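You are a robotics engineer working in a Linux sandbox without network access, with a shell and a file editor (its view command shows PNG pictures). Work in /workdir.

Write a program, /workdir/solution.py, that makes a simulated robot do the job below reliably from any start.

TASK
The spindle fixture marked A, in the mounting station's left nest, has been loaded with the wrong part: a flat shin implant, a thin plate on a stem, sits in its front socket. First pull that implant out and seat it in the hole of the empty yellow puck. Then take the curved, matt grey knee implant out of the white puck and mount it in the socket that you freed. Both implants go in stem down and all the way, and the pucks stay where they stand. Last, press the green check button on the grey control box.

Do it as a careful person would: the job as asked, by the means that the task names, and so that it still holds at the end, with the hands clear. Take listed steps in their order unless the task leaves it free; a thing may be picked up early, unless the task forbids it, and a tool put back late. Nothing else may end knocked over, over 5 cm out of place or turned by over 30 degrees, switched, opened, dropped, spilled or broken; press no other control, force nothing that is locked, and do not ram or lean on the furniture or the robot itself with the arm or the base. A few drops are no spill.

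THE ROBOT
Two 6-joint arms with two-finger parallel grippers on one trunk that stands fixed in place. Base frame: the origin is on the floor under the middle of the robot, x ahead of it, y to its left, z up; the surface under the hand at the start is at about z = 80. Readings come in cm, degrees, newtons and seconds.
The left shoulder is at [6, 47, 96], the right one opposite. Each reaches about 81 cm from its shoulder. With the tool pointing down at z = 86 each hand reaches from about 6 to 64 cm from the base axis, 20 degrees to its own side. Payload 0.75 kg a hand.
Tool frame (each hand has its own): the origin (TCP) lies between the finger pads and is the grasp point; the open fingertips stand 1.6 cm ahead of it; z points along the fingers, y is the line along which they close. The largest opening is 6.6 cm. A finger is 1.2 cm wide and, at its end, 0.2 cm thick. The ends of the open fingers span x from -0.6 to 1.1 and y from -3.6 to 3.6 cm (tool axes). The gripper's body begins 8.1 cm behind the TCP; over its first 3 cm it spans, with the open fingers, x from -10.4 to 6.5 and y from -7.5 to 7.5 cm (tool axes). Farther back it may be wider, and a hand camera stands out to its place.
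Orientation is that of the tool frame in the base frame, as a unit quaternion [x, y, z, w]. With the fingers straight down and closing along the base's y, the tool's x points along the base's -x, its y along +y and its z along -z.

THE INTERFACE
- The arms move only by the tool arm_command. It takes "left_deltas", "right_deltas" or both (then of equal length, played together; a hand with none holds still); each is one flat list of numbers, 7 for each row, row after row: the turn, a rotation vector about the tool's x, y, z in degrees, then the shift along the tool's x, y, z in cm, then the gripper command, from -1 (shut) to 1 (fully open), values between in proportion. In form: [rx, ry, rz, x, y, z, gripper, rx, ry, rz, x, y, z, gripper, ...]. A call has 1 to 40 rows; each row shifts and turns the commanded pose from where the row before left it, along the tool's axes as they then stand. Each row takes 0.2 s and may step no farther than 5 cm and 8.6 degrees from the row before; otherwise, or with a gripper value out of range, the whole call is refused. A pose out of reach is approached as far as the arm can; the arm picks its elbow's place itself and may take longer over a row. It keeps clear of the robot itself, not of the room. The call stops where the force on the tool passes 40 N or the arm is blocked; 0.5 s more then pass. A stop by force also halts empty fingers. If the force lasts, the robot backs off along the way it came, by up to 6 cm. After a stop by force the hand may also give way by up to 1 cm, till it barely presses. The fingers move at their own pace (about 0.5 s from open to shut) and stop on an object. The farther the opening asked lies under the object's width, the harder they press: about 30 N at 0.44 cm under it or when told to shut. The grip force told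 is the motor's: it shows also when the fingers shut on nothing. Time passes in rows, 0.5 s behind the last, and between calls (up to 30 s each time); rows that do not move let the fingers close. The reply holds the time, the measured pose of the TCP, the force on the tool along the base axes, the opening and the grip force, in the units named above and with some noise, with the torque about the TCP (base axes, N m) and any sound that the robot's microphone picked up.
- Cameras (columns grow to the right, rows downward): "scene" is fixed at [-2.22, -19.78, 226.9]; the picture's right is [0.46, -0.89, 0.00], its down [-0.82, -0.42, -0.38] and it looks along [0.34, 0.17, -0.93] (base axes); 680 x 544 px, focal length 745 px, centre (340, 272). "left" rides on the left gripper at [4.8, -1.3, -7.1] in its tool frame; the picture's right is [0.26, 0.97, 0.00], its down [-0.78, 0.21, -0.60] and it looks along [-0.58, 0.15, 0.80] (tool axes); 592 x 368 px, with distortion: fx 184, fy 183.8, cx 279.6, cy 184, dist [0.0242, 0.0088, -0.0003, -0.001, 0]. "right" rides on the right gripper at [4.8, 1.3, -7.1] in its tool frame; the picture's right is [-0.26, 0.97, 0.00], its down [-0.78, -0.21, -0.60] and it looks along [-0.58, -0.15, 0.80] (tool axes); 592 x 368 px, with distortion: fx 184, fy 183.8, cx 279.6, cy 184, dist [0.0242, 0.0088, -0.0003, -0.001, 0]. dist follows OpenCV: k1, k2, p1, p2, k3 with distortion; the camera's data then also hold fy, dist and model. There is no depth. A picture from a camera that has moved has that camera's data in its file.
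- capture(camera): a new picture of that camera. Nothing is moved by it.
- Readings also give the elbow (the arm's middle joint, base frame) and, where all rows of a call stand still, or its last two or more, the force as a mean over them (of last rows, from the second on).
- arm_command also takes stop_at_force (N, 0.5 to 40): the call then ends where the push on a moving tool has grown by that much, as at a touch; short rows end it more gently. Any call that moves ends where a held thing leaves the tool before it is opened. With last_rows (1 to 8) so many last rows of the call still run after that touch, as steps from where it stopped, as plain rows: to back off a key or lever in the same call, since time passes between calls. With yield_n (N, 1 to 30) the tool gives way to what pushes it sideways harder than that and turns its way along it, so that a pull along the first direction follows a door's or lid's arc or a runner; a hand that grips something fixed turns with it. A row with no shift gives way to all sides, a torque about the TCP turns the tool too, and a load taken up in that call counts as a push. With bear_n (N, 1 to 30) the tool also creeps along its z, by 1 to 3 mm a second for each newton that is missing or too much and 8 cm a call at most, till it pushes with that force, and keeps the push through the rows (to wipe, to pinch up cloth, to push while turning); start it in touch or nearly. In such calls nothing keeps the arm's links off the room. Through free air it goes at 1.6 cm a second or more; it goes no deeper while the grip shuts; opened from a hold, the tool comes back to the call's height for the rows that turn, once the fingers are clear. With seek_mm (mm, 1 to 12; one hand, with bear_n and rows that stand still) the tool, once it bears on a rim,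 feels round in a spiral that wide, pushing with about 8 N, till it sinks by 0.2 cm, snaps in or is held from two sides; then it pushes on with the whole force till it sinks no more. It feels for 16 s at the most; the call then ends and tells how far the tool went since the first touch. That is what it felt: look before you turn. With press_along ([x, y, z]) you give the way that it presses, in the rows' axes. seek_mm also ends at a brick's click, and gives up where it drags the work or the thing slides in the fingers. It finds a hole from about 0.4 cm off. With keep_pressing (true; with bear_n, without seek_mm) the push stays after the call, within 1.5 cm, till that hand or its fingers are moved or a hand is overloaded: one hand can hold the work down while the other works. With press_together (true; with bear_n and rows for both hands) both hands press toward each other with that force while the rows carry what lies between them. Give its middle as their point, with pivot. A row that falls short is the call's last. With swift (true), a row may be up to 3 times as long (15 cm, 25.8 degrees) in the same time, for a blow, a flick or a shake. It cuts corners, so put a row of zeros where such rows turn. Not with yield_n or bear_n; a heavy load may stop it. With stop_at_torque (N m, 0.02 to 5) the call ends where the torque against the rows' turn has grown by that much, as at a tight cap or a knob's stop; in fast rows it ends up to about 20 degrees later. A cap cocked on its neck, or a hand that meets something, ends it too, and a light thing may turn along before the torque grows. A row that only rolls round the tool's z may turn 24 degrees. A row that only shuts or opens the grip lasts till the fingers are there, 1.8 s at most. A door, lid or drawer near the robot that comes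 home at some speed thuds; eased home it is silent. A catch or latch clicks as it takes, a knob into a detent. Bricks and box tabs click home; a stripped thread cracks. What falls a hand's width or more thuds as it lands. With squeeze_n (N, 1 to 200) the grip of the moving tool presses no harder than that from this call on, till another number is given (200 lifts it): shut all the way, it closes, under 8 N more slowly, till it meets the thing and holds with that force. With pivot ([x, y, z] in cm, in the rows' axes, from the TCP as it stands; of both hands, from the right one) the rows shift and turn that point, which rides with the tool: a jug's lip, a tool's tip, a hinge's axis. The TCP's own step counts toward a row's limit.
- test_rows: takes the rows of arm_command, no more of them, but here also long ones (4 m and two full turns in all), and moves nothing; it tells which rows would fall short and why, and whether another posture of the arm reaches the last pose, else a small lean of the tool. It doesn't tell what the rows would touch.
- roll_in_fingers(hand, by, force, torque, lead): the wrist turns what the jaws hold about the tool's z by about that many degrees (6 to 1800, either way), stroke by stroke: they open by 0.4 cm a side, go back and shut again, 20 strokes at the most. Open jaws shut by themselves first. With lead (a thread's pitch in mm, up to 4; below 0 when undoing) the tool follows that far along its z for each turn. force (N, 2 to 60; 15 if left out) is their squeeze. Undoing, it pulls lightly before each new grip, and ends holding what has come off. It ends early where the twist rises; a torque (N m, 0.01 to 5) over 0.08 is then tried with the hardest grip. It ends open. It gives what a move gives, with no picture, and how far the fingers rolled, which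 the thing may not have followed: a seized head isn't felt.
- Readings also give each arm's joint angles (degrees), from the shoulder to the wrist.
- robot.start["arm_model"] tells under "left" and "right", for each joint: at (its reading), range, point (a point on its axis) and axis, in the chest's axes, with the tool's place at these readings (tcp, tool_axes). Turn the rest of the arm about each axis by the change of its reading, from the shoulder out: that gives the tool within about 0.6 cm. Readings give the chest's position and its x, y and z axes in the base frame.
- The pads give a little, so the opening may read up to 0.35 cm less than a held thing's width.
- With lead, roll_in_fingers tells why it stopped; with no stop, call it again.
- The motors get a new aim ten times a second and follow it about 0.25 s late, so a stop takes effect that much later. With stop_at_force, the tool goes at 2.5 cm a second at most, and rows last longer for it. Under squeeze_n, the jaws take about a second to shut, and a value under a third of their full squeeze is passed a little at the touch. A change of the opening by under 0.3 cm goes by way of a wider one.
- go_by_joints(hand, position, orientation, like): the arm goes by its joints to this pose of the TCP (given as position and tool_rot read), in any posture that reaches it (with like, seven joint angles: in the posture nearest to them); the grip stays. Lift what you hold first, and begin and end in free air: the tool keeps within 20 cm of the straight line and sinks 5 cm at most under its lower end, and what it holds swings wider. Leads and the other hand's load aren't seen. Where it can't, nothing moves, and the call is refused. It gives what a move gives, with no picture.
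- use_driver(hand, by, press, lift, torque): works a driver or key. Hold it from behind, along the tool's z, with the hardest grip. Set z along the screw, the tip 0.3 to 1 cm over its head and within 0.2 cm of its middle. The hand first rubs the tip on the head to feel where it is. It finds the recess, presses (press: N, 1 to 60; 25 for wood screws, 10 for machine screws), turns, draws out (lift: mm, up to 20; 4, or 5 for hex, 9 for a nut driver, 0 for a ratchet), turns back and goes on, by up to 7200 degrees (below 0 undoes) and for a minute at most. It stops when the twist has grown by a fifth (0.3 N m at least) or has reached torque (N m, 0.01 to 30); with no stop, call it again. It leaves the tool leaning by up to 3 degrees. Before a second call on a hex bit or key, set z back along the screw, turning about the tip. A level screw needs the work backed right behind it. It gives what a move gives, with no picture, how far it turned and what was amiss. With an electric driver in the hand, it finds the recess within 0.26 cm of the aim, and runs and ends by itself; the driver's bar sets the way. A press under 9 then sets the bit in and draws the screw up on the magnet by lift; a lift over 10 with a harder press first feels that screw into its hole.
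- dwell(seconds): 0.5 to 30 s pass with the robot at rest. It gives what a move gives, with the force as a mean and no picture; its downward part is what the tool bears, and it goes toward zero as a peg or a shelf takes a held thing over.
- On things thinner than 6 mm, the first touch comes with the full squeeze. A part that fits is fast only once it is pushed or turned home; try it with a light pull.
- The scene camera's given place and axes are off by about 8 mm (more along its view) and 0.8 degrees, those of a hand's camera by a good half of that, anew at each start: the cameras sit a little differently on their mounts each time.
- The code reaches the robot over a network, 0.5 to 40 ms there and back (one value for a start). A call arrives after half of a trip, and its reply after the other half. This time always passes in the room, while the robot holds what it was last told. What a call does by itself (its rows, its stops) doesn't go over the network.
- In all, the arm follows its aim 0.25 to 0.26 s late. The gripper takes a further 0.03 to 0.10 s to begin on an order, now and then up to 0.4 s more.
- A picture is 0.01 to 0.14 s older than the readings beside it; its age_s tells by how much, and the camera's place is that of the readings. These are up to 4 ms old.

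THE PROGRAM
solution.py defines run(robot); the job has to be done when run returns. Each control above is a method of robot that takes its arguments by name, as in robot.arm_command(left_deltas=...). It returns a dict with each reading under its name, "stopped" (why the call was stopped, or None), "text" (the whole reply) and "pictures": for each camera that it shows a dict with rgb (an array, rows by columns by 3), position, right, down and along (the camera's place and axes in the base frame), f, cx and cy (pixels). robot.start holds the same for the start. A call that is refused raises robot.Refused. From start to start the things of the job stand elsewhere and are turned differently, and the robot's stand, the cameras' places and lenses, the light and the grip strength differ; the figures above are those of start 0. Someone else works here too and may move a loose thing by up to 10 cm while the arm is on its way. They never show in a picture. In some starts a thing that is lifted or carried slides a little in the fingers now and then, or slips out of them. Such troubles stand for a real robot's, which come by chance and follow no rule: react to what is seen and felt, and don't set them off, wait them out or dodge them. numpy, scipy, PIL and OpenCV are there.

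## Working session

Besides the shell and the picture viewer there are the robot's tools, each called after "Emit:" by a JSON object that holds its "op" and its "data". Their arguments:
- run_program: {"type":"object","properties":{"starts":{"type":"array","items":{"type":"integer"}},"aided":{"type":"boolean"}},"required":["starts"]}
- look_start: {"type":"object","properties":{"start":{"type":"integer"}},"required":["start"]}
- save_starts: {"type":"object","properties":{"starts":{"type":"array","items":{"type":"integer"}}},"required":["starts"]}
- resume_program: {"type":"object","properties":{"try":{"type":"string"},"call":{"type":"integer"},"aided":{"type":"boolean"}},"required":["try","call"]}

Start 0 reads:
t: 0.0
left_position: [30.07, 47.02, 115.79]
left_tool_rot: [0.001, 1.0, 0.0, -0.003]
left_force: [1.0, 0.8, 1.4]
left_torque: [0.0, 0.04, 0.01]
left_finger_gap: 6.6
left_grip_force: 0.0
left_joint angles: [-0.1, -19.2, 0.0, 90.8, 0.0, 108.9, -0.2]
left_elbow: [1.87, 47.23, 126.35]
right_position: [30.01, -47.0, 115.84]
right_tool_rot: [-0.002, 1.0, -0.001, -0.003]
right_force: [-0.6, 0.4, -0.7]
right_torque: [-0.06, 0.08, -0.03]
right_finger_gap: 6.59
right_grip_force: 0.1
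right_joint angles: [0.1, -19.3, 0.0, 90.7, -0.1, 108.9, -0.2]
right_elbow: [1.52, -47.06, 126.41]
chest position: [0.01, 0.01, 95.99]
chest axes: [[1.0, 0.0, 0.0], [0.0, 1.0, 0.0], [0.0, 0.0, 1.0]]
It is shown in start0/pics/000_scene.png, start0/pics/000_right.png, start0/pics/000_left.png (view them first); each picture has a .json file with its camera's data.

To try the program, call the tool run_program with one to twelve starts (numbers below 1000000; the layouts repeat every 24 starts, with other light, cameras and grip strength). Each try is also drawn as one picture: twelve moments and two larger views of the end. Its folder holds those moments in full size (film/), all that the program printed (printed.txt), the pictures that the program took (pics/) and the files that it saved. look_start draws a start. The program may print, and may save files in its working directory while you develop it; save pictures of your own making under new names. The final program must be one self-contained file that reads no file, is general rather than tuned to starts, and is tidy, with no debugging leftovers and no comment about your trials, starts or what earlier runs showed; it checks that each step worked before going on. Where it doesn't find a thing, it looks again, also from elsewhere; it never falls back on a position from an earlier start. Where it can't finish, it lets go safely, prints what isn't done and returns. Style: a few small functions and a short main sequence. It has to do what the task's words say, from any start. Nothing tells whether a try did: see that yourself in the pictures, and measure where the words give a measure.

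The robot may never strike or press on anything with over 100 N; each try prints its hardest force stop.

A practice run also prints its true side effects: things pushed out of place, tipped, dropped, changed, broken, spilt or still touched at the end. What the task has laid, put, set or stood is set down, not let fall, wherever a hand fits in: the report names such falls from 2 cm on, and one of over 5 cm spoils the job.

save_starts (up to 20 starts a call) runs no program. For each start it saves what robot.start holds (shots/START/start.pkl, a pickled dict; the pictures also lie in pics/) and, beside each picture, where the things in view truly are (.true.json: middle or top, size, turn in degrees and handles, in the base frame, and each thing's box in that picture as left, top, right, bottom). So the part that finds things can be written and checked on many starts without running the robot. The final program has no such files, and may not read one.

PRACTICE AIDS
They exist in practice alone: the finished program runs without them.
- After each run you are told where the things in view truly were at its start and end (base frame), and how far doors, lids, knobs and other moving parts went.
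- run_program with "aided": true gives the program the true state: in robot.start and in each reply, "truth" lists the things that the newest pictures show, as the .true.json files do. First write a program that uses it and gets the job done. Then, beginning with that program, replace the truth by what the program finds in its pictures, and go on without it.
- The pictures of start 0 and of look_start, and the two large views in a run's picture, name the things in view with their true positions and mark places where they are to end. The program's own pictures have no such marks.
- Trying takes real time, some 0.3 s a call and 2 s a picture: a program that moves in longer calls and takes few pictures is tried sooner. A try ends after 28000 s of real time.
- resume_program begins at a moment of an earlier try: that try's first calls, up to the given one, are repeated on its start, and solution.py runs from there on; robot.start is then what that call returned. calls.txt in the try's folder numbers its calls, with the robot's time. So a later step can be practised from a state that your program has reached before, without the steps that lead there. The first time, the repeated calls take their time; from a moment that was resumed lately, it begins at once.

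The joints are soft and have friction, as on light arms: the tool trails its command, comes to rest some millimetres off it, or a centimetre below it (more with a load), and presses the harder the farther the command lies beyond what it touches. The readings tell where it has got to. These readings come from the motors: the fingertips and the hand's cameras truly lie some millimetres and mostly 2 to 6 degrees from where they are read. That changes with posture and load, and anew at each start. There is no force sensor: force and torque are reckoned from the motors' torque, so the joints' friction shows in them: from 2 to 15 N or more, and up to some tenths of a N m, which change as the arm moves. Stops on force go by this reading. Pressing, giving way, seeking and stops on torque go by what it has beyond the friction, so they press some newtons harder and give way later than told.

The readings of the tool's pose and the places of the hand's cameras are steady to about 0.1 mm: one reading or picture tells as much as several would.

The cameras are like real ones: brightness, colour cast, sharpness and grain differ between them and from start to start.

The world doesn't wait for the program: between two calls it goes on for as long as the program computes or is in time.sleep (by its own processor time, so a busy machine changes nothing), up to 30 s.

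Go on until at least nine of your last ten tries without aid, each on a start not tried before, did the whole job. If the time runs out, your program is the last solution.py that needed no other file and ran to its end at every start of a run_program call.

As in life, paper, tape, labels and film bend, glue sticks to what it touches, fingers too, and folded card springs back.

```bash
cd /workdir; ls -laR . | head -50; cat start0/pics/*.json; nproc; free -g; python3 -c "import cv2, scipy, numpy; print(cv2.__version__, scipy.__version__, numpy.__version__)"
```

```text
.:
total 16
drwxr-xr-x  4 agent agent 4096 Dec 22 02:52 .
drwxr-xr-x 22 root  root  4096 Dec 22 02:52 ..
drwxr-xr-x  2 agent agent 4096 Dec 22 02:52 pics
drwxr-xr-x  3 agent agent 4096 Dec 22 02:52 start0

./pics:
total 8
drwxr-xr-x 2 agent agent 4096 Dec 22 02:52 .
drwxr-xr-x 4 agent agent 4096 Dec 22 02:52 ..

./start0:
total 12
drwxr-xr-x 3 agent agent 4096 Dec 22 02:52 .
drwxr-xr-x 4 agent agent 4096 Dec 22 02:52 ..
drwxr-xr-x 2 agent agent 4096 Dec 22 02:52 pics

./start0/pics:
total 1076
drwxr-xr-x 2 agent agent   4096 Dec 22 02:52 .
drwxr-xr-x 3 agent agent   4096 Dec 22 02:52 ..
-rw-r--r-- 1 agent agent    274 Jan  1  1970 000_left.json
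-rw-r--r-- 1 agent agent 248800 Jan  1  1970 000_left.png
-rw-r--r-- 1 agent agent    275 Jan  1  1970 000_right.json
-rw-r--r-- 1 agent agent 285917 Jan  1  1970 000_right.png
-rw-r--r-- 1 agent agent    196 Jan  1  1970 000_scene.json
-rw-r--r-- 1 agent agent 541085 Jan  1  1970 000_scene.png
{"position": [25.33, 45.76, 122.98], "right": [-0.2554, 0.9669, 0.0006], "down": [0.7797, 0.2056, 0.5914], "along": [0.5717, 0.1516, -0.8064], "f": 184.0, "cx": 279.6, "cy": 184.0, "fy": 183.8, "dist": [0.0242, 0.0088, -0.0003, -0.001, 0], "model": "radial", "age_s": 0.038}{"position": [25.2, -45.68, 122.97], "right": [0.2515, 0.9679, -0.0039], "down": [0.7802, -0.2004, 0.5926], "along": [0.5728, -0.152, -0.8055], "f": 184.0, "cx": 279.6, "cy": 184.0, "fy": 183.8, "dist": [0.0242, 0.0088, -0.0003, -0.001, 0], "model": "radial", "age_s": 0.035}{"position": [-2.22, -19.78, 226.9], "right": [0.4586, -0.8886, 0.0], "down": [-0.8226, -0.4245, -0.3783], "along": [0.3362, 0.1735, -0.9257], "f": 745.3, "cx": 340.0, "cy": 272.0, "age_s": 0.017}2
               total        used        free      shared  buff/cache   available
Mem:               3           0           3           0           0           3
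Swap:              0           0           0
4.12.0 1.16.1 2.3.5
```

View /workdir/start0/pics/000_scene.png

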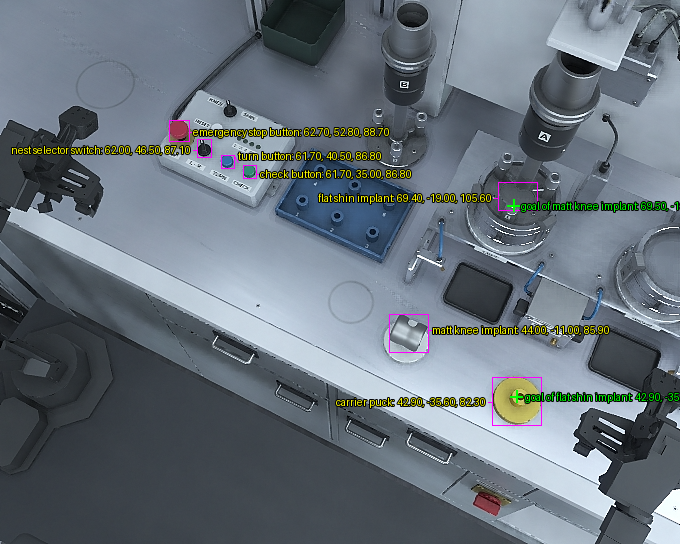

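View /workdir/start0/pics/000_right.png

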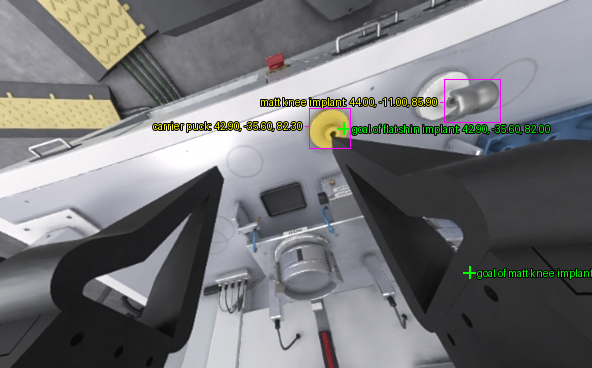

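View /workdir/start0/pics/000_left.png

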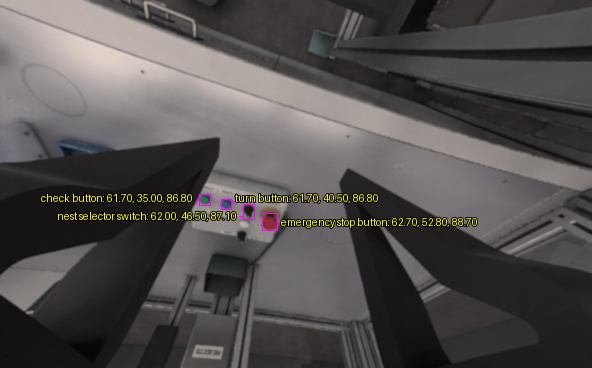

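Emit:
{"op": "save_starts", "data": {"starts": [0,1,2,3,4,5,6,7,8,9,10,11]}}

```text
shots/0: start.pkl, pics/000_scene.true.json, pics/000_right.true.json, pics/000_left.true.json
shots/1: start.pkl, pics/000_scene.true.json, pics/000_right.true.json, pics/000_left.true.json
shots/2: start.pkl, pics/000_scene.true.json, pics/000_right.true.json, pics/000_left.true.json
shots/3: start.pkl, pics/000_scene.true.json, pics/000_right.true.json, pics/000_left.true.json
shots/4: start.pkl, pics/000_scene.true.json, pics/000_right.true.json, pics/000_left.true.json
shots/5: start.pkl, pics/000_scene.true.json, pics/000_right.true.json, pics/000_left.true.json
shots/6: start.pkl, pics/000_scene.true.json, pics/000_right.true.json, pics/000_left.true.json
shots/7: start.pkl, pics/000_scene.true.json, pics/000_right.true.json, pics/000_left.true.json
shots/8: start.pkl, pics/000_scene.true.json, pics/000_right.true.json, pics/000_left.true.json
shots/9: start.pkl, pics/000_scene.true.json, pics/000_right.true.json, pics/000_left.true.json
shots/10: start.pkl, pics/000_scene.true.json, pics/000_right.true.json, pics/000_left.true.json
shots/11: start.pkl, pics/000_scene.true.json, pics/000_right.true.json, pics/000_left.true.json
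```

Emit:
{"op": "look_start", "data": {"start": 1}}

```text
t: 0.0
left_position: [30.05, 47.04, 115.78]
left_tool_rot: [0.0, 1.0, 0.0, -0.004]
left_force: [0.3, -0.6, 1.1]
left_torque: [0.03, 0.06, 0.02]
left_finger_gap: 6.6
left_grip_force: 0.1
left_joint angles: [-0.1, -19.2, 0.0, 90.8, 0.0, 108.9, -0.2]
left_elbow: [1.71, 47.12, 126.15]
right_position: [30.05, -46.99, 115.81]
right_tool_rot: [-0.002, 1.0, 0.0, -0.003]
right_force: [0.2, -0.3, -0.8]
right_torque: [0.02, -0.03, 0.01]
right_finger_gap: 6.58
right_grip_force: 0.1
right_joint angles: [0.0, -19.2, 0.0, 90.8, 0.0, 108.9, -0.2]
right_elbow: [1.99, -46.78, 126.46]
chest position: [-0.01, -0.01, 96.01]
chest axes: [[1.0, 0.0, 0.0], [0.0, 1.0, 0.0], [0.0, 0.0, 1.0]]
pictures: runs/002_start1/pics/000_scene.png, runs/002_start1/pics/000_right.png, runs/002_start1/pics/000_left.png
```

Emit:
{"op": "save_starts", "data": {"starts": [12,13,14,15,16,17,18,19,20,21,22,23]}}

```text
shots/12: start.pkl, pics/000_scene.true.json, pics/000_right.true.json, pics/000_left.true.json
shots/13: start.pkl, pics/000_scene.true.json, pics/000_right.true.json, pics/000_left.true.json
shots/14: start.pkl, pics/000_scene.true.json, pics/000_right.true.json, pics/000_left.true.json
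shots/15: start.pkl, pics/000_scene.true.json, pics/000_right.true.json, pics/000_left.true.json
shots/16: start.pkl, pics/000_scene.true.json, pics/000_right.true.json, pics/000_left.true.json
shots/17: start.pkl, pics/000_scene.true.json, pics/000_right.true.json, pics/000_left.true.json
shots/18: start.pkl, pics/000_scene.true.json, pics/000_right.true.json, pics/000_left.true.json
shots/19: start.pkl, pics/000_scene.true.json, pics/000_right.true.json, pics/000_left.true.json
shots/20: start.pkl, pics/000_scene.true.json, pics/000_right.true.json, pics/000_left.true.json
shots/21: start.pkl, pics/000_scene.true.json, pics/000_right.true.json, pics/000_left.true.json
shots/22: start.pkl, pics/000_scene.true.json, pics/000_right.true.json, pics/000_left.true.json
shots/23: start.pkl, pics/000_scene.true.json, pics/000_right.true.json, pics/000_left.true.json
```

```bash
cd /workdir; ls -R shots/0; cat shots/0/pics/000_scene.true.json; echo; python3 -c "
import pickle
d=pickle.load(open('shots/0/start.pkl','rb'))
for k,v in d.items():
    if k!='pictures': print(k, v)
print({k:{kk:(vv if kk!='rgb' else vv.shape) for kk,vv in v.items()} for k,v in d['pictures'].items()})
"
```

```text
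shots/0:
pics
start.pkl

shots/0/pics:
000_left.json
000_left.png
000_left.true.json
000_right.json
000_right.png
000_right.true.json
000_scene.json
000_scene.png
000_scene.true.json
{"time_s": 0.0, "things": [{"name": "flat shin implant", "centre": [69.4, -19.0, 105.6], "size": [7.0, 4.3, 5.2], "yaw": -90.0, "tilt": 0, "foot_top_z": [103.0, 108.2], "box": [498, 182, 537, 210]}, {"name": "yellow puck socket", "top": [42.9, -35.6, 82.0], "size": [1.4, 1.4], "yaw": 23.0}, {"name": "matt knee implant", "centre": [44.0, -11.0, 85.9], "size": [6.0, 5.7, 7.8], "yaw": -90.0, "tilt": 0, "foot_top_z": [82.0, 89.8], "box": [389, 314, 428, 352]}, {"name": "fixture A socket 1", "top": [69.5, -19.0, 103.0], "size": [1.4, 1.4], "yaw": -90.0}, {"name": "check button", "centre": [61.7, 35.0, 86.8], "handles": [[61.7, 35.0, 87.4]], "moves": "slides", "axis": [0.0, 0.0, -1.0], "now": -0.0, "shut_open": [0.0, 0.5], "box": [243, 165, 256, 178]}, {"name": "carrier puck", "centre": [42.9, -35.6, 82.3], "size": [9.2, 9.2, 4.6], "yaw": 23.0, "tilt": 0, "foot_top_z": [80.0, 84.6], "box": [492, 377, 541, 425]}, {"name": "emergency stop button", "centre": [62.7, 52.8, 88.7], "handles": [[62.7, 52.8, 89.3]], "moves": "slides", "axis": [0.0, 0.0, -1.0], "now": 0.0, "shut_open": [0.0, 0.9], "box": [169, 120, 189, 141]}, {"name": "nest selector switch", "centre": [62.0, 46.5, 87.1], "handles": [[62.0, 46.5, 87.8]], "moves": "turns", "axis": [0.0, 0.0, -1.0], "pivot": [62.0, 46.5, 86.1], "now": -40.0, "shut_open": [-40.0, 40.0], "box": [197, 139, 211, 157]}, {"name": "turn button", "centre": [61.7, 40.5, 86.8], "handles": [[61.7, 40.5, 87.4]], "moves": "slides", "axis": [0.0, 0.0, -1.0], "now": -0.0, "shut_open": [0.0, 0.5], "box": [221, 155, 234, 168]}]}
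stopped None
text t: 0.0
left_position: [30.07, 47.02, 115.79]
left_tool_rot: [0.001, 1.0, 0.0, -0.003]
left_force: [1.0, 0.8, 1.4]
left_torque: [0.0, 0.04, 0.01]
left_finger_gap: 6.6
left_grip_force: 0.0
left_joint angles: [-0.1, -19.2, 0.0, 90.8, 0.0, 108.9, -0.2]
left_elbow: [1.87, 47.23, 126.35]
right_position: [30.01, -47.0, 115.84]
right_tool_rot: [-0.002, 1.0, -0.001, -0.003]
right_force: [-0.6, 0.4, -0.7]
right_torque: [-0.06, 0.08, -0.03]
right_finger_gap: 6.59
right_grip_force: 0.1
right_joint angles: [0.1, -19.3, 0.0, 90.7, -0.1, 108.9, -0.2]
right_elbow: [1.52, -47.06, 126.41]
chest position: [0.01, 0.01, 95.99]
chest axes: [[1.0, 0.0, 0.0], [0.0, 1.0, 0.0], [0.0, 0.0, 1.0]]
t 0.0
left_position [30.07, 47.02, 115.79]
left_tool_rot [0.001, 1.0, 0.0, -0.003]
left_force [1.0, 0.8, 1.4]
left_torque [0.0, 0.04, 0.01]
left_finger_gap 6.6
left_grip_force 0.0
left_joint angles [-0.1, -19.2, 0.0, 90.8, 0.0, 108.9, -0.2]
left_elbow [1.87, 47.23, 126.35]
right_position [30.01, -47.0, 115.84]
right_tool_rot [-0.002, 1.0, -0.001, -0.003]
right_force [-0.6, 0.4, -0.7]
right_torque [-0.06, 0.08, -0.03]
right_finger_gap 6.59
right_grip_force 0.1
right_joint angles [0.1, -19.3, 0.0, 90.7, -0.1, 108.9, -0.2]
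right_elbow [1.52, -47.06, 126.41]
chest position [0.01, 0.01, 95.99]
chest axes [[1.0, 0.0, 0.0], [0.0, 1.0, 0.0], [0.0, 0.0, 1.0]]
arm_model {'left': {'at': [-0.1, -19.21, 0.0, 90.77, 0.03, 108.85, -0.22], 'range': [[-175.0, 175.0], [-104.0, 70.0], [0.0, 0.0], [2.0, 178.0], [-175.0, 175.0], [-105.0, 126.0], [-175.0, 175.0]], 'point': [[6.0, 47.0, -4.8], [6.0, 47.0, 0.0], [6.0, 47.0, 0.0], [1.75, 46.99, 30.29], [20.72, 47.03, 36.62], [30.21, 47.04, 39.78], [30.13, 47.04, 29.31]], 'axis': [[0.0, 0.0, -1.0], [-0.0018, 1.0, 0.0], [0.0, 0.0, 0.0], [-0.0018, 1.0, 0.0], [-0.9486, -0.0017, -0.3164], [-0.0016, 1.0, -0.0005], [0.0071, 0.0005, 1.0]], 'slides': [False, False, False, False, False, False, False], 'tcp': [30.07, 47.03, 19.81], 'tool_axes': [[-1.0, 0.0015, 0.0063], [0.0015, 1.0, -0.0005], [-0.0063, -0.0005, -1.0]]}, 'right': {'at': [0.1, -19.29, 0.0, 90.74, -0.12, 108.92, -0.19], 'range': [[-175.0, 175.0], [-104.0, 70.0], [0.0, 0.0], [2.0, 178.0], [-175.0, 175.0], [-105.0, 126.0], [-175.0, 175.0]], 'point': [[6.0, -47.0, -4.81], [6.0, -47.0, 0.0], [6.0, -47.0, 0.0], [1.71, -47.01, 30.28], [20.67, -46.97, 36.64], [30.16, -46.96, 39.82], [30.09, -46.98, 29.35]], 'axis': [[0.0, 0.0, 1.0], [-0.0017, 1.0, 0.0], [0.0, 0.0, 0.0], [-0.0017, 1.0, 0.0], [0.9481, 0.0016, 0.318], [-0.0011, 1.0, -0.0019], [-0.0067, -0.0019, -1.0]], 'slides': [False, False, False, False, False, False, False], 'tcp': [30.03, -47.0, 19.85], 'tool_axes': [[-1.0, -0.0036, 0.0059], [-0.0036, 1.0, -0.0019], [-0.0059, -0.0019, -1.0]]}}
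{'scene': {'position': array([ -2.22, -19.78, 226.9 ]), 'right': array([ 0.4586, -0.8886,  0.    ]), 'down': array([-0.8226, -0.4245, -0.3783]), 'along': array([ 0.3362,  0.1735, -0.9257]), 'f': 745.3, 'cx': 340.0, 'cy': 272.0, 'age_s': 0.017, 'rgb': (544, 680, 3)}, 'right': {'position': array([ 25.2 , -45.68, 122.97]), 'right': array([ 0.2515,  0.9679, -0.0039]), 'down': array([ 0.7802, -0.2004,  0.5926]), 'along': array([ 0.5728, -0.152 , -0.8055]), 'f': 184.0, 'cx': 279.6, 'cy': 184.0, 'fy': 183.8, 'dist': array([ 0.0242,  0.0088, -0.0003, -0.001 ,  0.    ]), 'model': 'radial', 'age_s': 0.035, 'rgb': (368, 592, 3)}, 'left': {'position': array([ 25.33,  45.76, 122.98]), 'right': array([-2.554e-01,  9.669e-01,  6.000e-04]), 'down': array([0.7797, 0.2056, 0.5914]), 'along': array([ 0.5717,  0.1516, -0.8064]), 'f': 184.0, 'cx': 279.6, 'cy': 184.0, 'fy': 183.8, 'dist': array([ 0.0242,  0.0088, -0.0003, -0.001 ,  0.    ]), 'model': 'radial', 'age_s': 0.038, 'rgb': (368, 592, 3)}}
```

View /workdir/runs/002_start1/pics/000_scene.png

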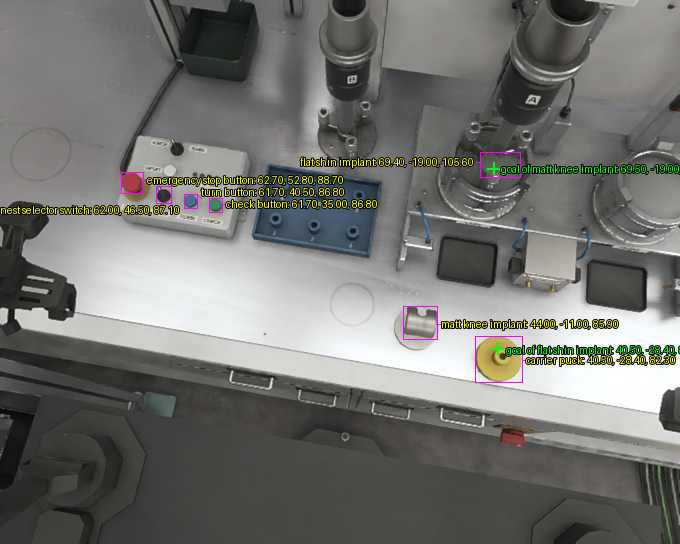

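```bash
cd /workdir; python3 -c "
import json,pickle
for s in range(24):
    th={}
    for c in ['scene','right','left']:
        for t in json.load(open(f'shots/{s}/pics/000_{c}.true.json'))['things']:
            th[t['name']]=t
    d=pickle.load(open(f'shots/{s}/start.pkl','rb'))
    print(s, 'cam',d['pictures']['scene']['position'],d['pictures']['scene']['f'], d['right_position'], d['chest position'], d['pictures']['right']['f'])
    for n,t in th.items():
        if n in ('emergency stop button','nest selector switch','turn button'): continue
        print('     ',n,t.get('centre',t.get('top')),t.get('yaw'),t.get('size'),t.get('tilt'))
"
```

```text
0 cam [ -2.22 -19.78 226.9 ] 745.3 [30.01, -47.0, 115.84] [0.01, 0.01, 95.99] 184.0
      flat shin implant [69.4, -19.0, 105.6] -90.0 [7.0, 4.3, 5.2] 0
      yellow puck socket [42.9, -35.6, 82.0] 23.0 [1.4, 1.4] None
      matt knee implant [44.0, -11.0, 85.9] -90.0 [6.0, 5.7, 7.8] 0
      fixture A socket 1 [69.5, -19.0, 103.0] -90.0 [1.4, 1.4] None
      check button [61.7, 35.0, 86.8] None None None
      carrier puck [42.9, -35.6, 82.3] 23.0 [9.2, 9.2, 4.6] 0
1 cam [ 17.42   0.27 198.51] 570.1 [30.05, -46.99, 115.81] [-0.01, -0.01, 96.01] 184.0
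      flat shin implant [69.4, -19.0, 105.6] -90.0 [7.0, 4.3, 5.2] 0
      yellow puck socket [40.5, -28.4, 82.0] -93.0 [1.4, 1.4] None
      matt knee implant [44.0, -11.0, 85.9] -90.0 [6.0, 5.7, 7.8] 0
      fixture A socket 1 [69.5, -19.0, 103.0] -90.0 [1.4, 1.4] None
      check button [61.7, 35.0, 86.8] None None None
      carrier puck [40.5, -28.4, 82.3] -93.0 [9.2, 9.2, 4.6] 0
2 cam [ 36.11  -1.41 202.17] 439.4 [30.03, -46.92, 115.84] [-0.02, -0.0, 96.0] 184.0
      flat shin implant [69.4, -19.0, 105.6] -90.0 [7.0, 4.3, 5.2] 0
      yellow puck socket [40.8, -34.3, 82.0] -157.0 [1.4, 1.4] None
      matt knee implant [44.0, -11.0, 85.9] -90.0 [6.0, 5.7, 7.8] 0
      check button [61.7, 35.0, 86.8] None None None
      carrier puck [40.8, -34.3, 82.3] -157.0 [9.2, 9.2, 4.6] 0
3 cam [ 33.64  -0.99 201.64] 412.5 [30.02, -47.04, 115.78] [-0.01, -0.0, 96.01] 184.0
      flat shin implant [69.4, -19.0, 105.6] -90.0 [7.0, 4.3, 5.2] 0
      yellow puck socket [39.2, -26.3, 82.0] 52.0 [1.4, 1.4] None
      matt knee implant [44.0, -11.0, 85.9] -90.0 [6.0, 5.7, 7.8] 0
      check button [61.7, 35.0, 86.8] None None None
      carrier puck [39.2, -26.3, 82.3] 52.0 [9.2, 9.2, 4.6] 0
4 cam [ 31.9   -7.68 201.18] 377.7 [30.06, -47.01, 115.8] [-0.0, 0.0, 96.0] 184.0
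      flat shin implant [69.4, -19.0, 105.6] -90.0 [7.0, 4.3, 5.2] 0
      yellow puck socket [34.4, -26.9, 82.0] 111.0 [1.4, 1.4] None
      matt knee implant [44.0, -11.0, 85.9] -90.0 [6.0, 5.7, 7.8] 0
      check button [61.7, 35.0, 86.8] None None None
      carrier puck [34.4, -26.9, 82.3] 111.0 [9.2, 9.2, 4.6] 0
5 cam [ 35.19  -4.5  201.72] 545.9 [30.07, -47.03, 115.78] [-0.01, -0.0, 96.0] 184.0
      flat shin implant [69.4, -19.0, 105.6] -90.0 [7.0, 4.3, 5.2] 0
      yellow puck socket [40.0, -29.8, 82.0] -79.0 [1.4, 1.4] None
      matt knee implant [44.0, -11.0, 85.9] -90.0 [6.0, 5.7, 7.8] 0
      check button [61.7, 35.0, 86.8] None None None
      carrier puck [40.0, -29.8, 82.3] -79.0 [9.2, 9.2, 4.6] 0
6 cam [ 33.07  -4.77 201.85] 542.3 [30.06, -46.99, 115.81] [-0.0, -0.01, 96.0] 184.0
      flat shin implant [69.4, -19.0, 105.6] -90.0 [7.0, 4.3, 5.2] 0
      yellow puck socket [46.7, -26.2, 82.0] -59.0 [1.4, 1.4] None
      matt knee implant [44.0, -11.0, 85.9] -90.0 [6.0, 5.7, 7.8] 0
      check button [61.7, 35.0, 86.8] None None None
      carrier puck [46.7, -26.2, 82.3] -59.0 [9.2, 9.2, 4.6] 0
7 cam [ 44.02  19.97 199.39] 448.3 [30.03, -47.06, 115.86] [-0.02, 0.01, 95.99] 184.0
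      flat shin implant [69.4, -19.0, 105.6] -90.0 [7.0, 4.3, 5.2] 0
      yellow puck socket [34.9, -28.9, 82.0] 142.0 [1.4, 1.4] None
      matt knee implant [44.0, -11.0, 85.9] -90.0 [6.0, 5.7, 7.8] 0
      check button [61.7, 35.0, 86.8] None None None
      carrier puck [34.9, -28.9, 82.3] 142.0 [9.2, 9.2, 4.6] 0
8 cam [ 33.38 -20.08 199.76] 471.3 [30.0, -47.06, 115.8] [-0.02, 0.0, 96.01] 184.0
      flat shin implant [69.4, -19.0, 105.6] -90.0 [7.0, 4.3, 5.2] 0
      yellow puck socket [47.0, -32.3, 82.0] -113.0 [1.4, 1.4] None
      matt knee implant [44.0, -11.0, 85.9] -90.0 [6.0, 5.7, 7.8] 0
      check button [61.7, 35.0, 86.8] None None None
      carrier puck [47.0, -32.3, 82.3] -113.0 [9.2, 9.2, 4.6] 0
9 cam [ 11.83 -23.37 193.91] 494.9 [30.08, -47.07, 115.79] [0.01, -0.01, 96.0] 184.0
      flat shin implant [69.4, -19.0, 105.6] -90.0 [7.0, 4.3, 5.2] 0
      yellow puck socket [36.2, -25.9, 82.0] 141.0 [1.4, 1.4] None
      matt knee implant [44.0, -11.0, 85.9] -90.0 [6.0, 5.7, 7.8] 0
      fixture A socket 1 [69.5, -19.0, 103.0] -90.0 [1.4, 1.4] None
      check button [61.7, 35.0, 86.8] None None None
      carrier puck [36.2, -25.9, 82.3] 141.0 [9.2, 9.2, 4.6] 0
10 cam [ 39.26  17.68 201.05] 493.0 [30.04, -47.02, 115.85] [0.0, 0.01, 96.01] 184.0
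      flat shin implant [69.4, -19.0, 105.6] -90.0 [7.0, 4.3, 5.2] 0
      yellow puck socket [45.6, -37.8, 82.0] -171.0 [1.4, 1.4] None
      matt knee implant [44.0, -11.0, 85.9] -90.0 [6.0, 5.7, 7.8] 0
      fixture A socket 1 [69.5, -19.0, 103.0] -90.0 [1.4, 1.4] None
      check button [61.7, 35.0, 86.8] None None None
      carrier puck [45.6, -37.8, 82.3] -171.0 [9.2, 9.2, 4.6] 0
11 cam [2.0510e+01 1.1000e-01 1.9952e+02] 574.2 [30.04, -46.98, 115.85] [0.01, 0.01, 95.99] 184.0
      flat shin implant [69.4, -14.0, 105.6] -90.0 [7.0, 4.3, 5.2] 0
      yellow puck socket [41.5, -29.9, 82.0] 54.0 [1.4, 1.4] None
      matt knee implant [44.0, -6.0, 85.9] -90.0 [6.0, 5.7, 7.8] 0
      fixture A socket 1 [69.5, -14.0, 103.0] -90.0 [1.4, 1.4] None
      check button [61.7, 40.0, 86.8] None None None
      carrier puck [41.5, -29.9, 82.3] 54.0 [9.2, 9.2, 4.6] 0
12 cam [ 34.52 -14.96 215.18] 520.7 [23.11, -67.95, 120.92] [0.0, 0.01, 96.01] 184.0
      flat shin implant [69.3, -24.0, 105.6] -90.0 [7.0, 4.3, 5.2] 0
      yellow puck socket [42.0, -43.6, 82.0] 172.0 [1.4, 1.4] None
      matt knee implant [44.0, -16.0, 85.9] -90.0 [6.0, 5.7, 7.8] 0
      fixture A socket 1 [69.5, -24.0, 103.0] -90.0 [1.4, 1.4] None
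      check button [61.7, 30.0, 86.8] None None None
13 cam [ 41.25   9.04 202.27] 490.6 [30.08, -46.96, 115.85] [-0.02, 0.0, 95.98] 184.0
      flat shin implant [69.4, -19.0, 105.6] -90.0 [7.0, 4.3, 5.2] 0
      yellow puck socket [48.8, -37.8, 82.0] 19.0 [1.4, 1.4] None
      matt knee implant [44.0, -11.0, 85.9] -90.0 [6.0, 5.7, 7.8] 0
      check button [61.7, 35.0, 86.8] None None None
      carrier puck [48.8, -37.8, 82.3] 19.0 [9.2, 9.2, 4.6] 0
14 cam [ 23.65 -19.49 198.4 ] 492.5 [30.07, -47.04, 115.77] [0.01, 0.0, 96.0] 184.0
      flat shin implant [74.4, -24.0, 105.6] -90.0 [7.0, 4.3, 5.2] 0
      yellow puck socket [41.9, -40.0, 82.0] -118.0 [1.4, 1.4] None
      matt knee implant [49.0, -16.0, 85.9] -90.0 [6.0, 5.7, 7.8] 0
      fixture A socket 1 [74.5, -24.0, 103.0] -90.0 [1.4, 1.4] None
      check button [66.7, 30.0, 86.8] None None None
      carrier puck [41.9, -40.0, 82.3] -118.0 [9.2, 9.2, 4.6] 0
15 cam [  5.27   3.01 194.44] 514.8 [30.02, -47.07, 115.84] [0.0, 0.01, 96.0] 184.0
      flat shin implant [69.4, -19.0, 105.6] -90.0 [7.0, 4.3, 5.2] 0
      yellow puck socket [35.7, -24.1, 82.0] 25.0 [1.4, 1.4] None
      matt knee implant [44.0, -11.0, 85.9] -90.0 [6.0, 5.7, 7.8] 0
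      fixture A socket 1 [69.5, -19.0, 103.0] -90.0 [1.4, 1.4] None
      check button [61.7, 35.0, 86.8] None None None
      carrier puck [35.7, -24.1, 82.3] 25.0 [9.2, 9.2, 4.6] 0
16 cam [ 39.33  15.19 201.35] 493.9 [30.05, -46.97, 115.84] [0.01, 0.0, 96.02] 184.0
      flat shin implant [69.4, -19.0, 105.6] -90.0 [7.0, 4.3, 5.2] 0
      yellow puck socket [43.1, -23.4, 82.0] -32.0 [1.4, 1.4] None
      matt knee implant [44.0, -11.0, 85.9] -90.0 [6.0, 5.7, 7.8] 0
      check button [61.7, 35.0, 86.8] None None None
      carrier puck [43.1, -23.4, 82.3] -32.0 [9.2, 9.2, 4.6] 0
17 cam [ 16.67  -6.47 198.17] 595.0 [30.02, -46.98, 115.86] [-0.01, -0.01, 96.0] 184.0
      flat shin implant [69.4, -19.0, 105.6] -90.0 [7.0, 4.3, 5.2] 0
      yellow puck socket [44.3, -35.7, 82.0] -154.0 [1.4, 1.4] None
      matt knee implant [44.0, -11.0, 85.9] -90.0 [6.0, 5.7, 7.8] 0
      fixture A socket 1 [69.5, -19.0, 103.0] -90.0 [1.4, 1.4] None
      check button [61.7, 35.0, 86.8] None None None
      carrier puck [44.3, -35.7, 82.3] -154.0 [9.2, 9.2, 4.6] 0
18 cam [ 23.36  19.85 198.96] 549.9 [30.05, -46.97, 115.84] [0.01, -0.01, 96.0] 184.0
      flat shin implant [69.4, -14.0, 105.6] -90.0 [7.0, 4.3, 5.2] 0
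      yellow puck socket [37.0, -26.7, 82.0] 56.0 [1.4, 1.4] None
      matt knee implant [44.0, -6.0, 85.9] -90.0 [6.0, 5.7, 7.8] 0
      fixture A socket 1 [69.5, -14.0, 103.0] -90.0 [1.4, 1.4] None
      check button [61.7, 40.0, 86.8] None None None
      carrier puck [37.0, -26.7, 82.3] 56.0 [9.2, 9.2, 4.6] 0
19 cam [ 32.89 -14.31 200.85] 499.4 [30.1, -47.01, 115.81] [0.01, 0.0, 96.0] 184.0
      flat shin implant [69.4, -19.0, 105.6] -90.0 [7.0, 4.3, 5.2] 0
      yellow puck socket [48.1, -34.8, 82.0] 145.0 [1.4, 1.4] None
      matt knee implant [44.0, -11.0, 85.9] -90.0 [6.0, 5.7, 7.8] 0
      check button [61.7, 35.0, 86.8] None None None
      carrier puck [48.1, -34.8, 82.3] 145.0 [9.2, 9.2, 4.6] 0
20 cam [ 41.49 -10.18 202.33] 473.2 [30.02, -46.98, 115.8] [-0.01, -0.0, 95.99] 184.0
      flat shin implant [69.4, -19.0, 105.6] -90.0 [7.0, 4.3, 5.2] 0
      yellow puck socket [44.0, -23.4, 82.0] 166.0 [1.4, 1.4] None
      matt knee implant [44.0, -11.0, 85.9] -90.0 [6.0, 5.7, 7.8] 0
      check button [61.7, 35.0, 86.8] None None None
      carrier puck [44.0, -23.4, 82.3] 166.0 [9.2, 9.2, 4.6] 0
21 cam [ 16.39  10.31 197.68] 623.2 [30.07, -47.03, 115.85] [0.02, -0.0, 95.97] 184.0
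      flat shin implant [69.4, -24.0, 105.6] -90.0 [7.0, 4.3, 5.2] 0
      yellow puck socket [42.9, -28.9, 82.0] -139.0 [1.4, 1.4] None
      matt knee implant [44.0, -16.0, 85.9] -90.0 [6.0, 5.7, 7.8] 0
      fixture A socket 1 [69.5, -24.0, 103.0] -90.0 [1.4, 1.4] None
      check button [61.7, 30.0, 86.8] None None None
      carrier puck [42.9, -28.9, 82.3] -139.0 [9.2, 9.2, 4.6] 0
22 cam [ 14.66  -7.76 197.38] 592.7 [30.05, -47.04, 115.85] [-0.01, -0.0, 96.01] 184.0
      flat shin implant [74.4, -24.0, 105.6] -90.0 [7.0, 4.3, 5.2] 0
      yellow puck socket [47.0, -40.5, 82.0] -165.0 [1.4, 1.4] None
      matt knee implant [49.0, -16.0, 85.9] -90.0 [6.0, 5.7, 7.8] 0
      fixture A socket 1 [74.5, -24.0, 103.0] -90.0 [1.4, 1.4] None
      check button [66.7, 30.0, 86.8] None None None
      carrier puck [47.0, -40.5, 82.3] -165.0 [9.2, 9.2, 4.6] 0
23 cam [ 30.26 -11.29 200.71] 462.6 [30.05, -46.98, 115.82] [0.01, 0.02, 96.01] 184.0
      flat shin implant [69.4, -19.0, 105.6] -90.0 [7.0, 4.3, 5.2] 0
      yellow puck socket [38.8, -36.6, 82.0] 136.0 [1.4, 1.4] None
      matt knee implant [44.0, -11.0, 85.9] -90.0 [6.0, 5.7, 7.8] 0
      check button [61.7, 35.0, 86.8] None None None
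      carrier puck [38.8, -36.6, 82.3] 136.0 [9.2, 9.2, 4.6] 0
```

```bash
cd /workdir; mkdir -p mine; python3 -c "
import pickle,numpy as np
from PIL import Image
for k in range(4):
    ims=[pickle.load(open(f'shots/{s}/start.pkl','rb'))['pictures']['scene']['rgb'] for s in range(6*k,6*k+6)]
    Image.fromarray(np.vstack([np.hstack(ims[:3]),np.hstack(ims[3:])])).save(f'mine/sc{k}.png')
"
```

```text
(no output)
```

View /workdir/mine/sc0.png

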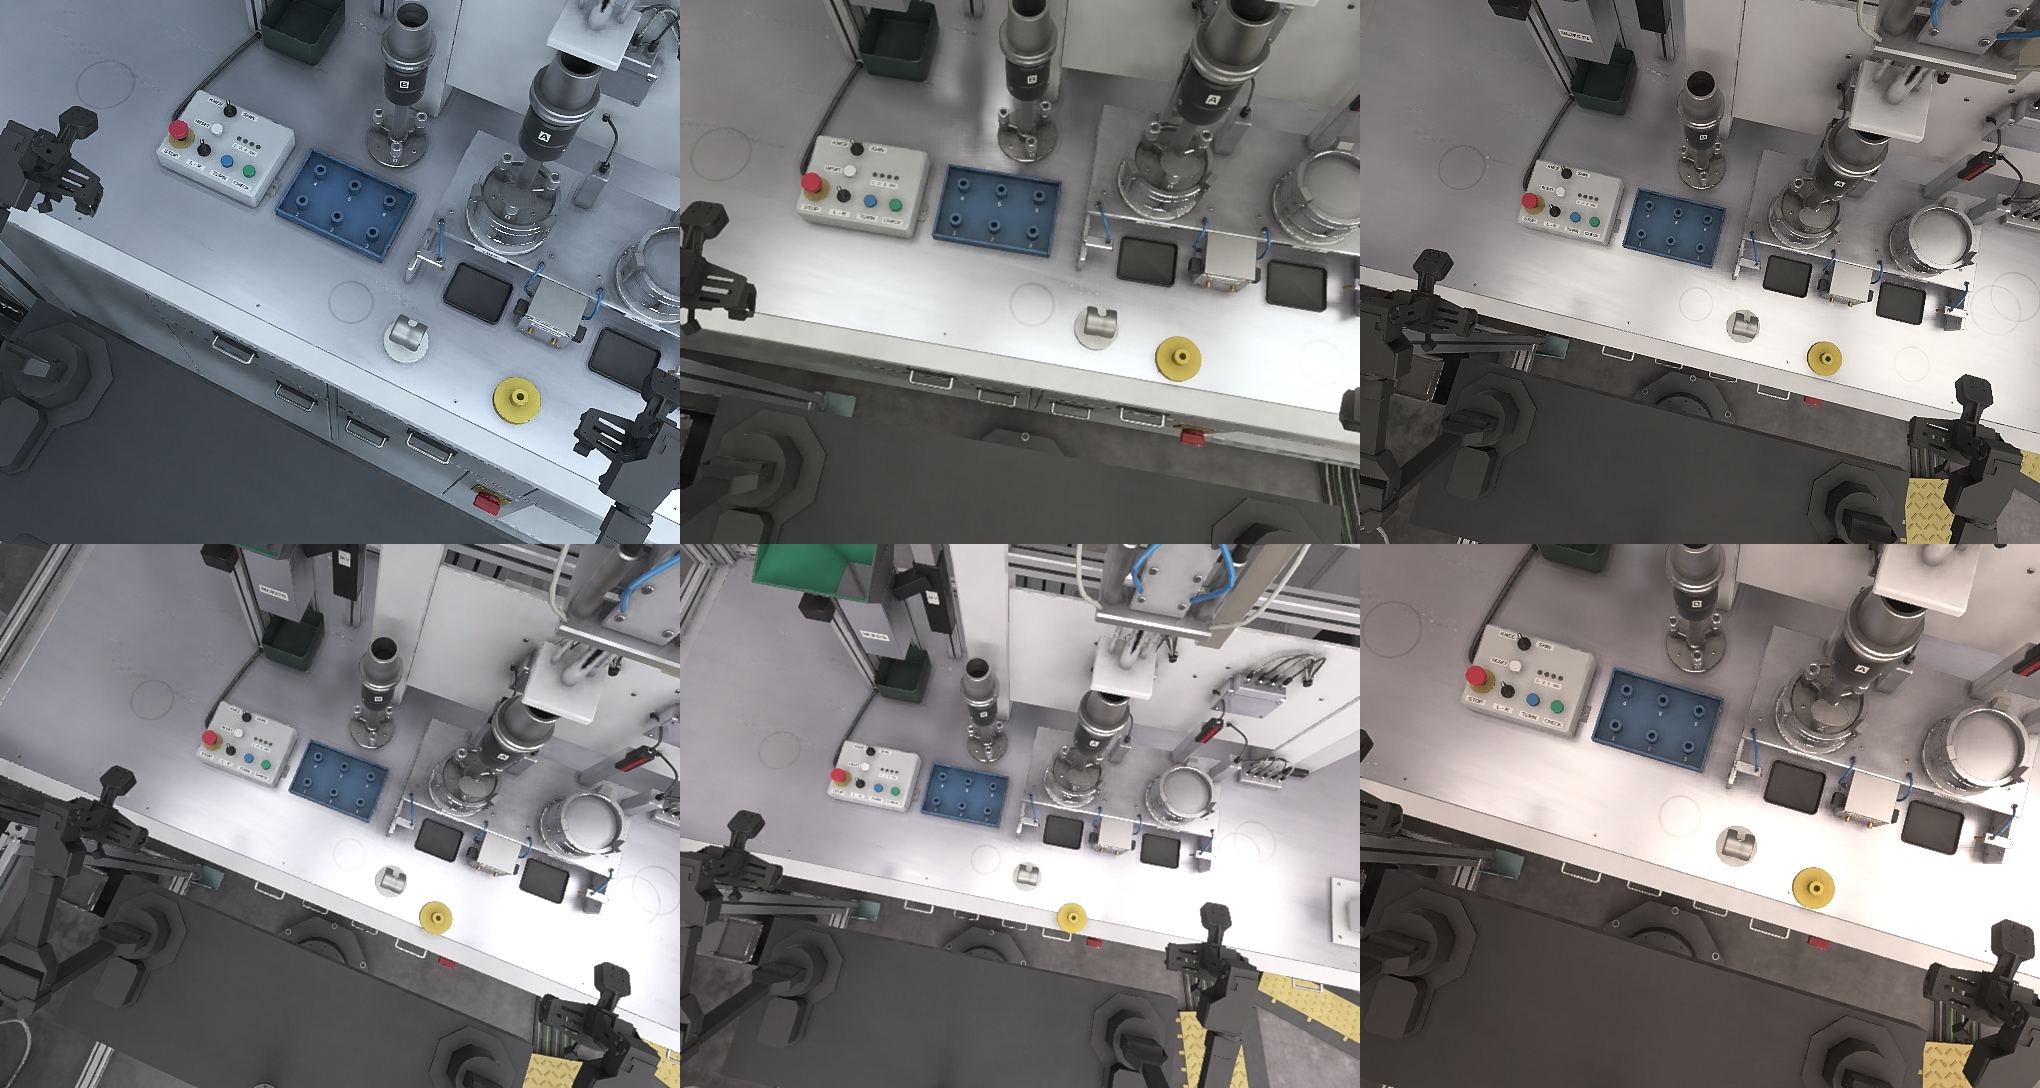

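View /workdir/mine/sc2.png

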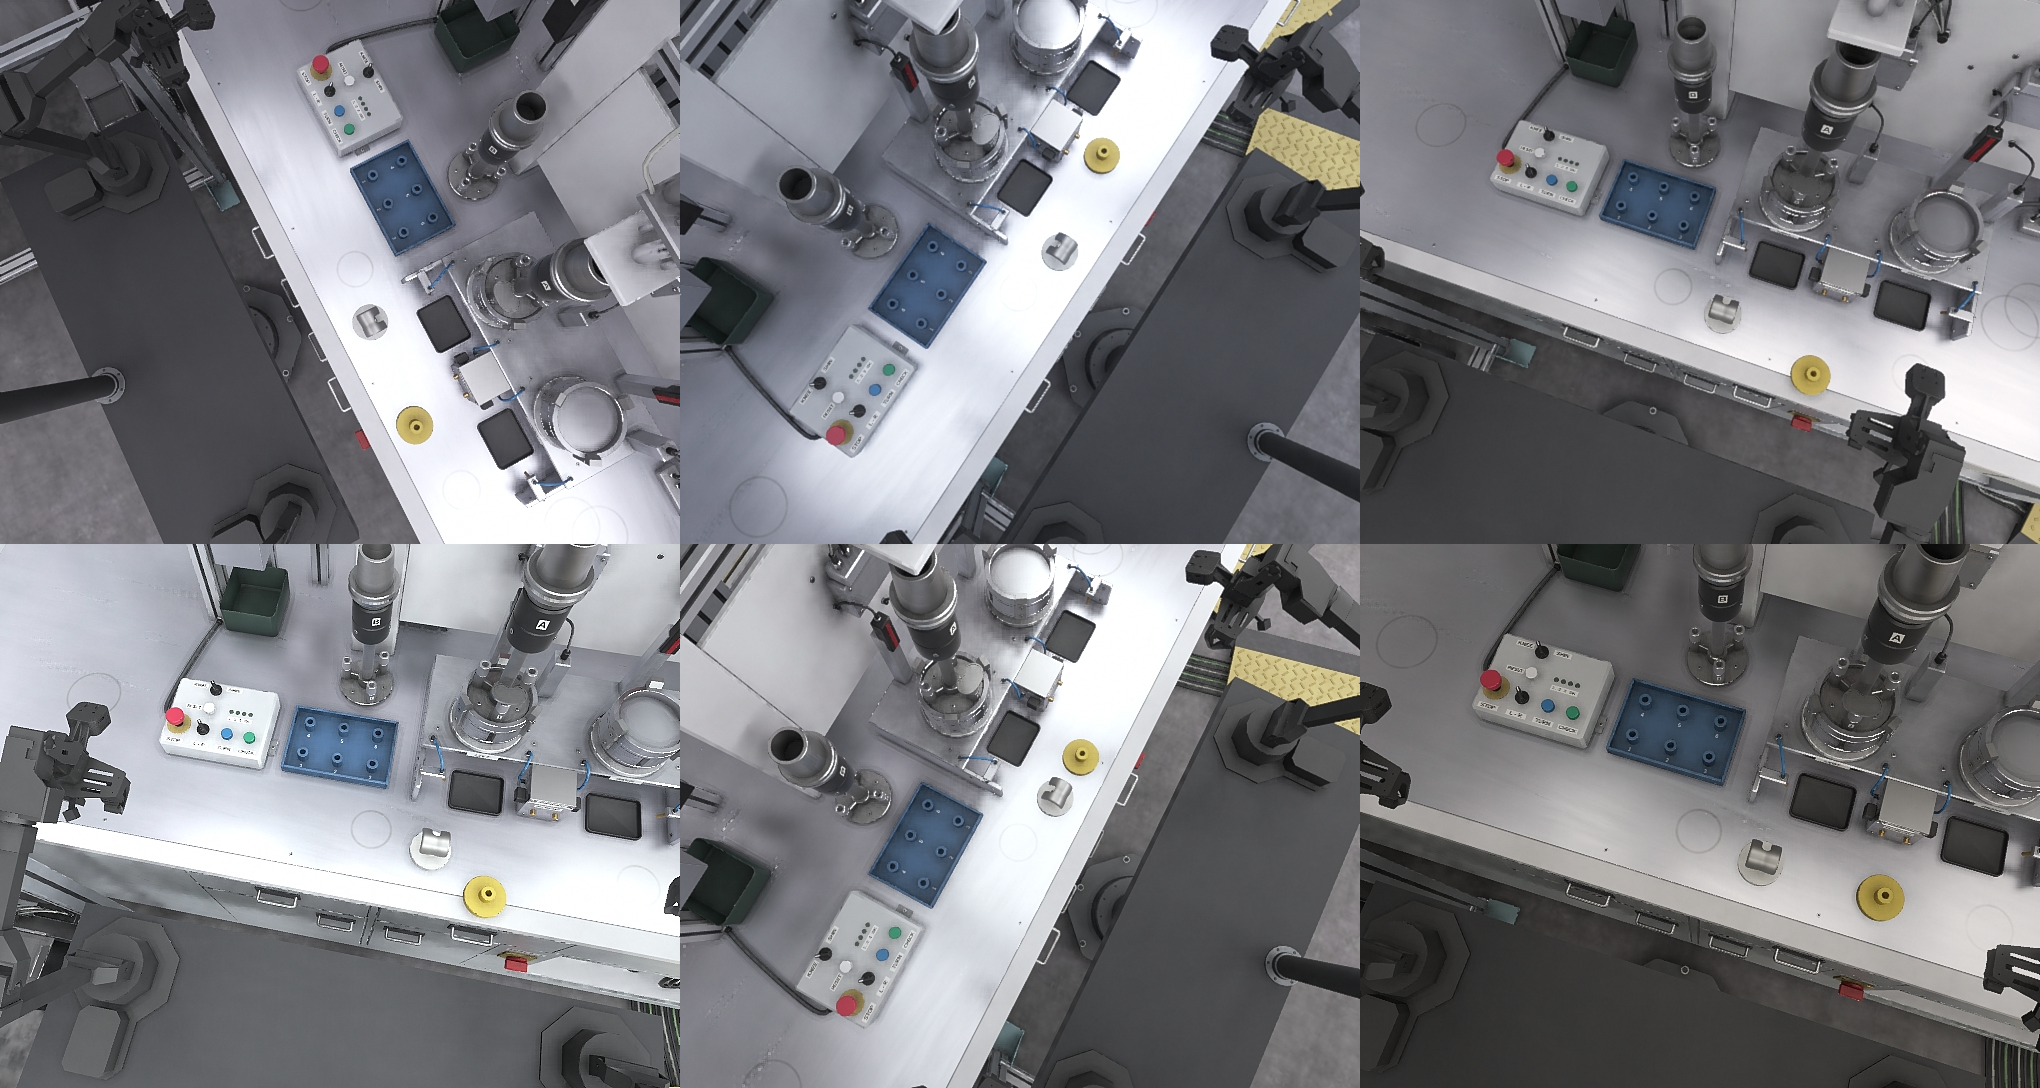

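```bash
cd /workdir; cat > util.py <<'E'
import pickle, json, numpy as np, cv2
from PIL import Image
def load(s): return pickle.load(open(f'/workdir/shots/{s}/start.pkl','rb'))
def truth(s):
    th={}
    for c in ['scene','right','left']:
        for t in json.load(open(f'/workdir/shots/{s}/pics/000_{c}.true.json'))['things']:
            th[t['name']]=t
    return th
def proj(p,P):
    d=np.asarray(P,float)-p['position']
    x,y,z=d@p['right'],d@p['down'],d@p['along']
    return np.stack([p['cx']+p['f']*x/z,p['cy']+p['f']*y/z],-1)
def crop(img,c,r,k):
    M=np.array([[k,0,k*(r-c[0])],[0,k,k*(r-c[1])]],float)
    return cv2.warpAffine(img,M,(int(2*r*k),int(2*r*k)),flags=cv2.INTER_CUBIC)
def grid(ims,n):
    while len(ims)%n: ims=ims+[np.zeros_like(ims[0])]
    return np.vstack([np.hstack(ims[i:i+n]) for i in range(0,len(ims),n)])
def save(im,name): Image.fromarray(np.ascontiguousarray(im).astype(np.uint8)).save('/workdir/mine/'+name)
E
python3 -c "
from util import *
ims=[];im2=[]
for s in [0,1,9,15,17,21]:
    p=load(s)['pictures']['scene']; t=truth(s)
    ims.append(crop(p['rgb'],proj(p,t['flat shin implant']['centre']),50,5))
    im2.append(crop(p['rgb'],proj(p,t['matt knee implant']['centre']),31.25,8))
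save(grid(ims,3),'a.png');save(grid(im2,3),'b.png')
"
```

```text
(no output)
```

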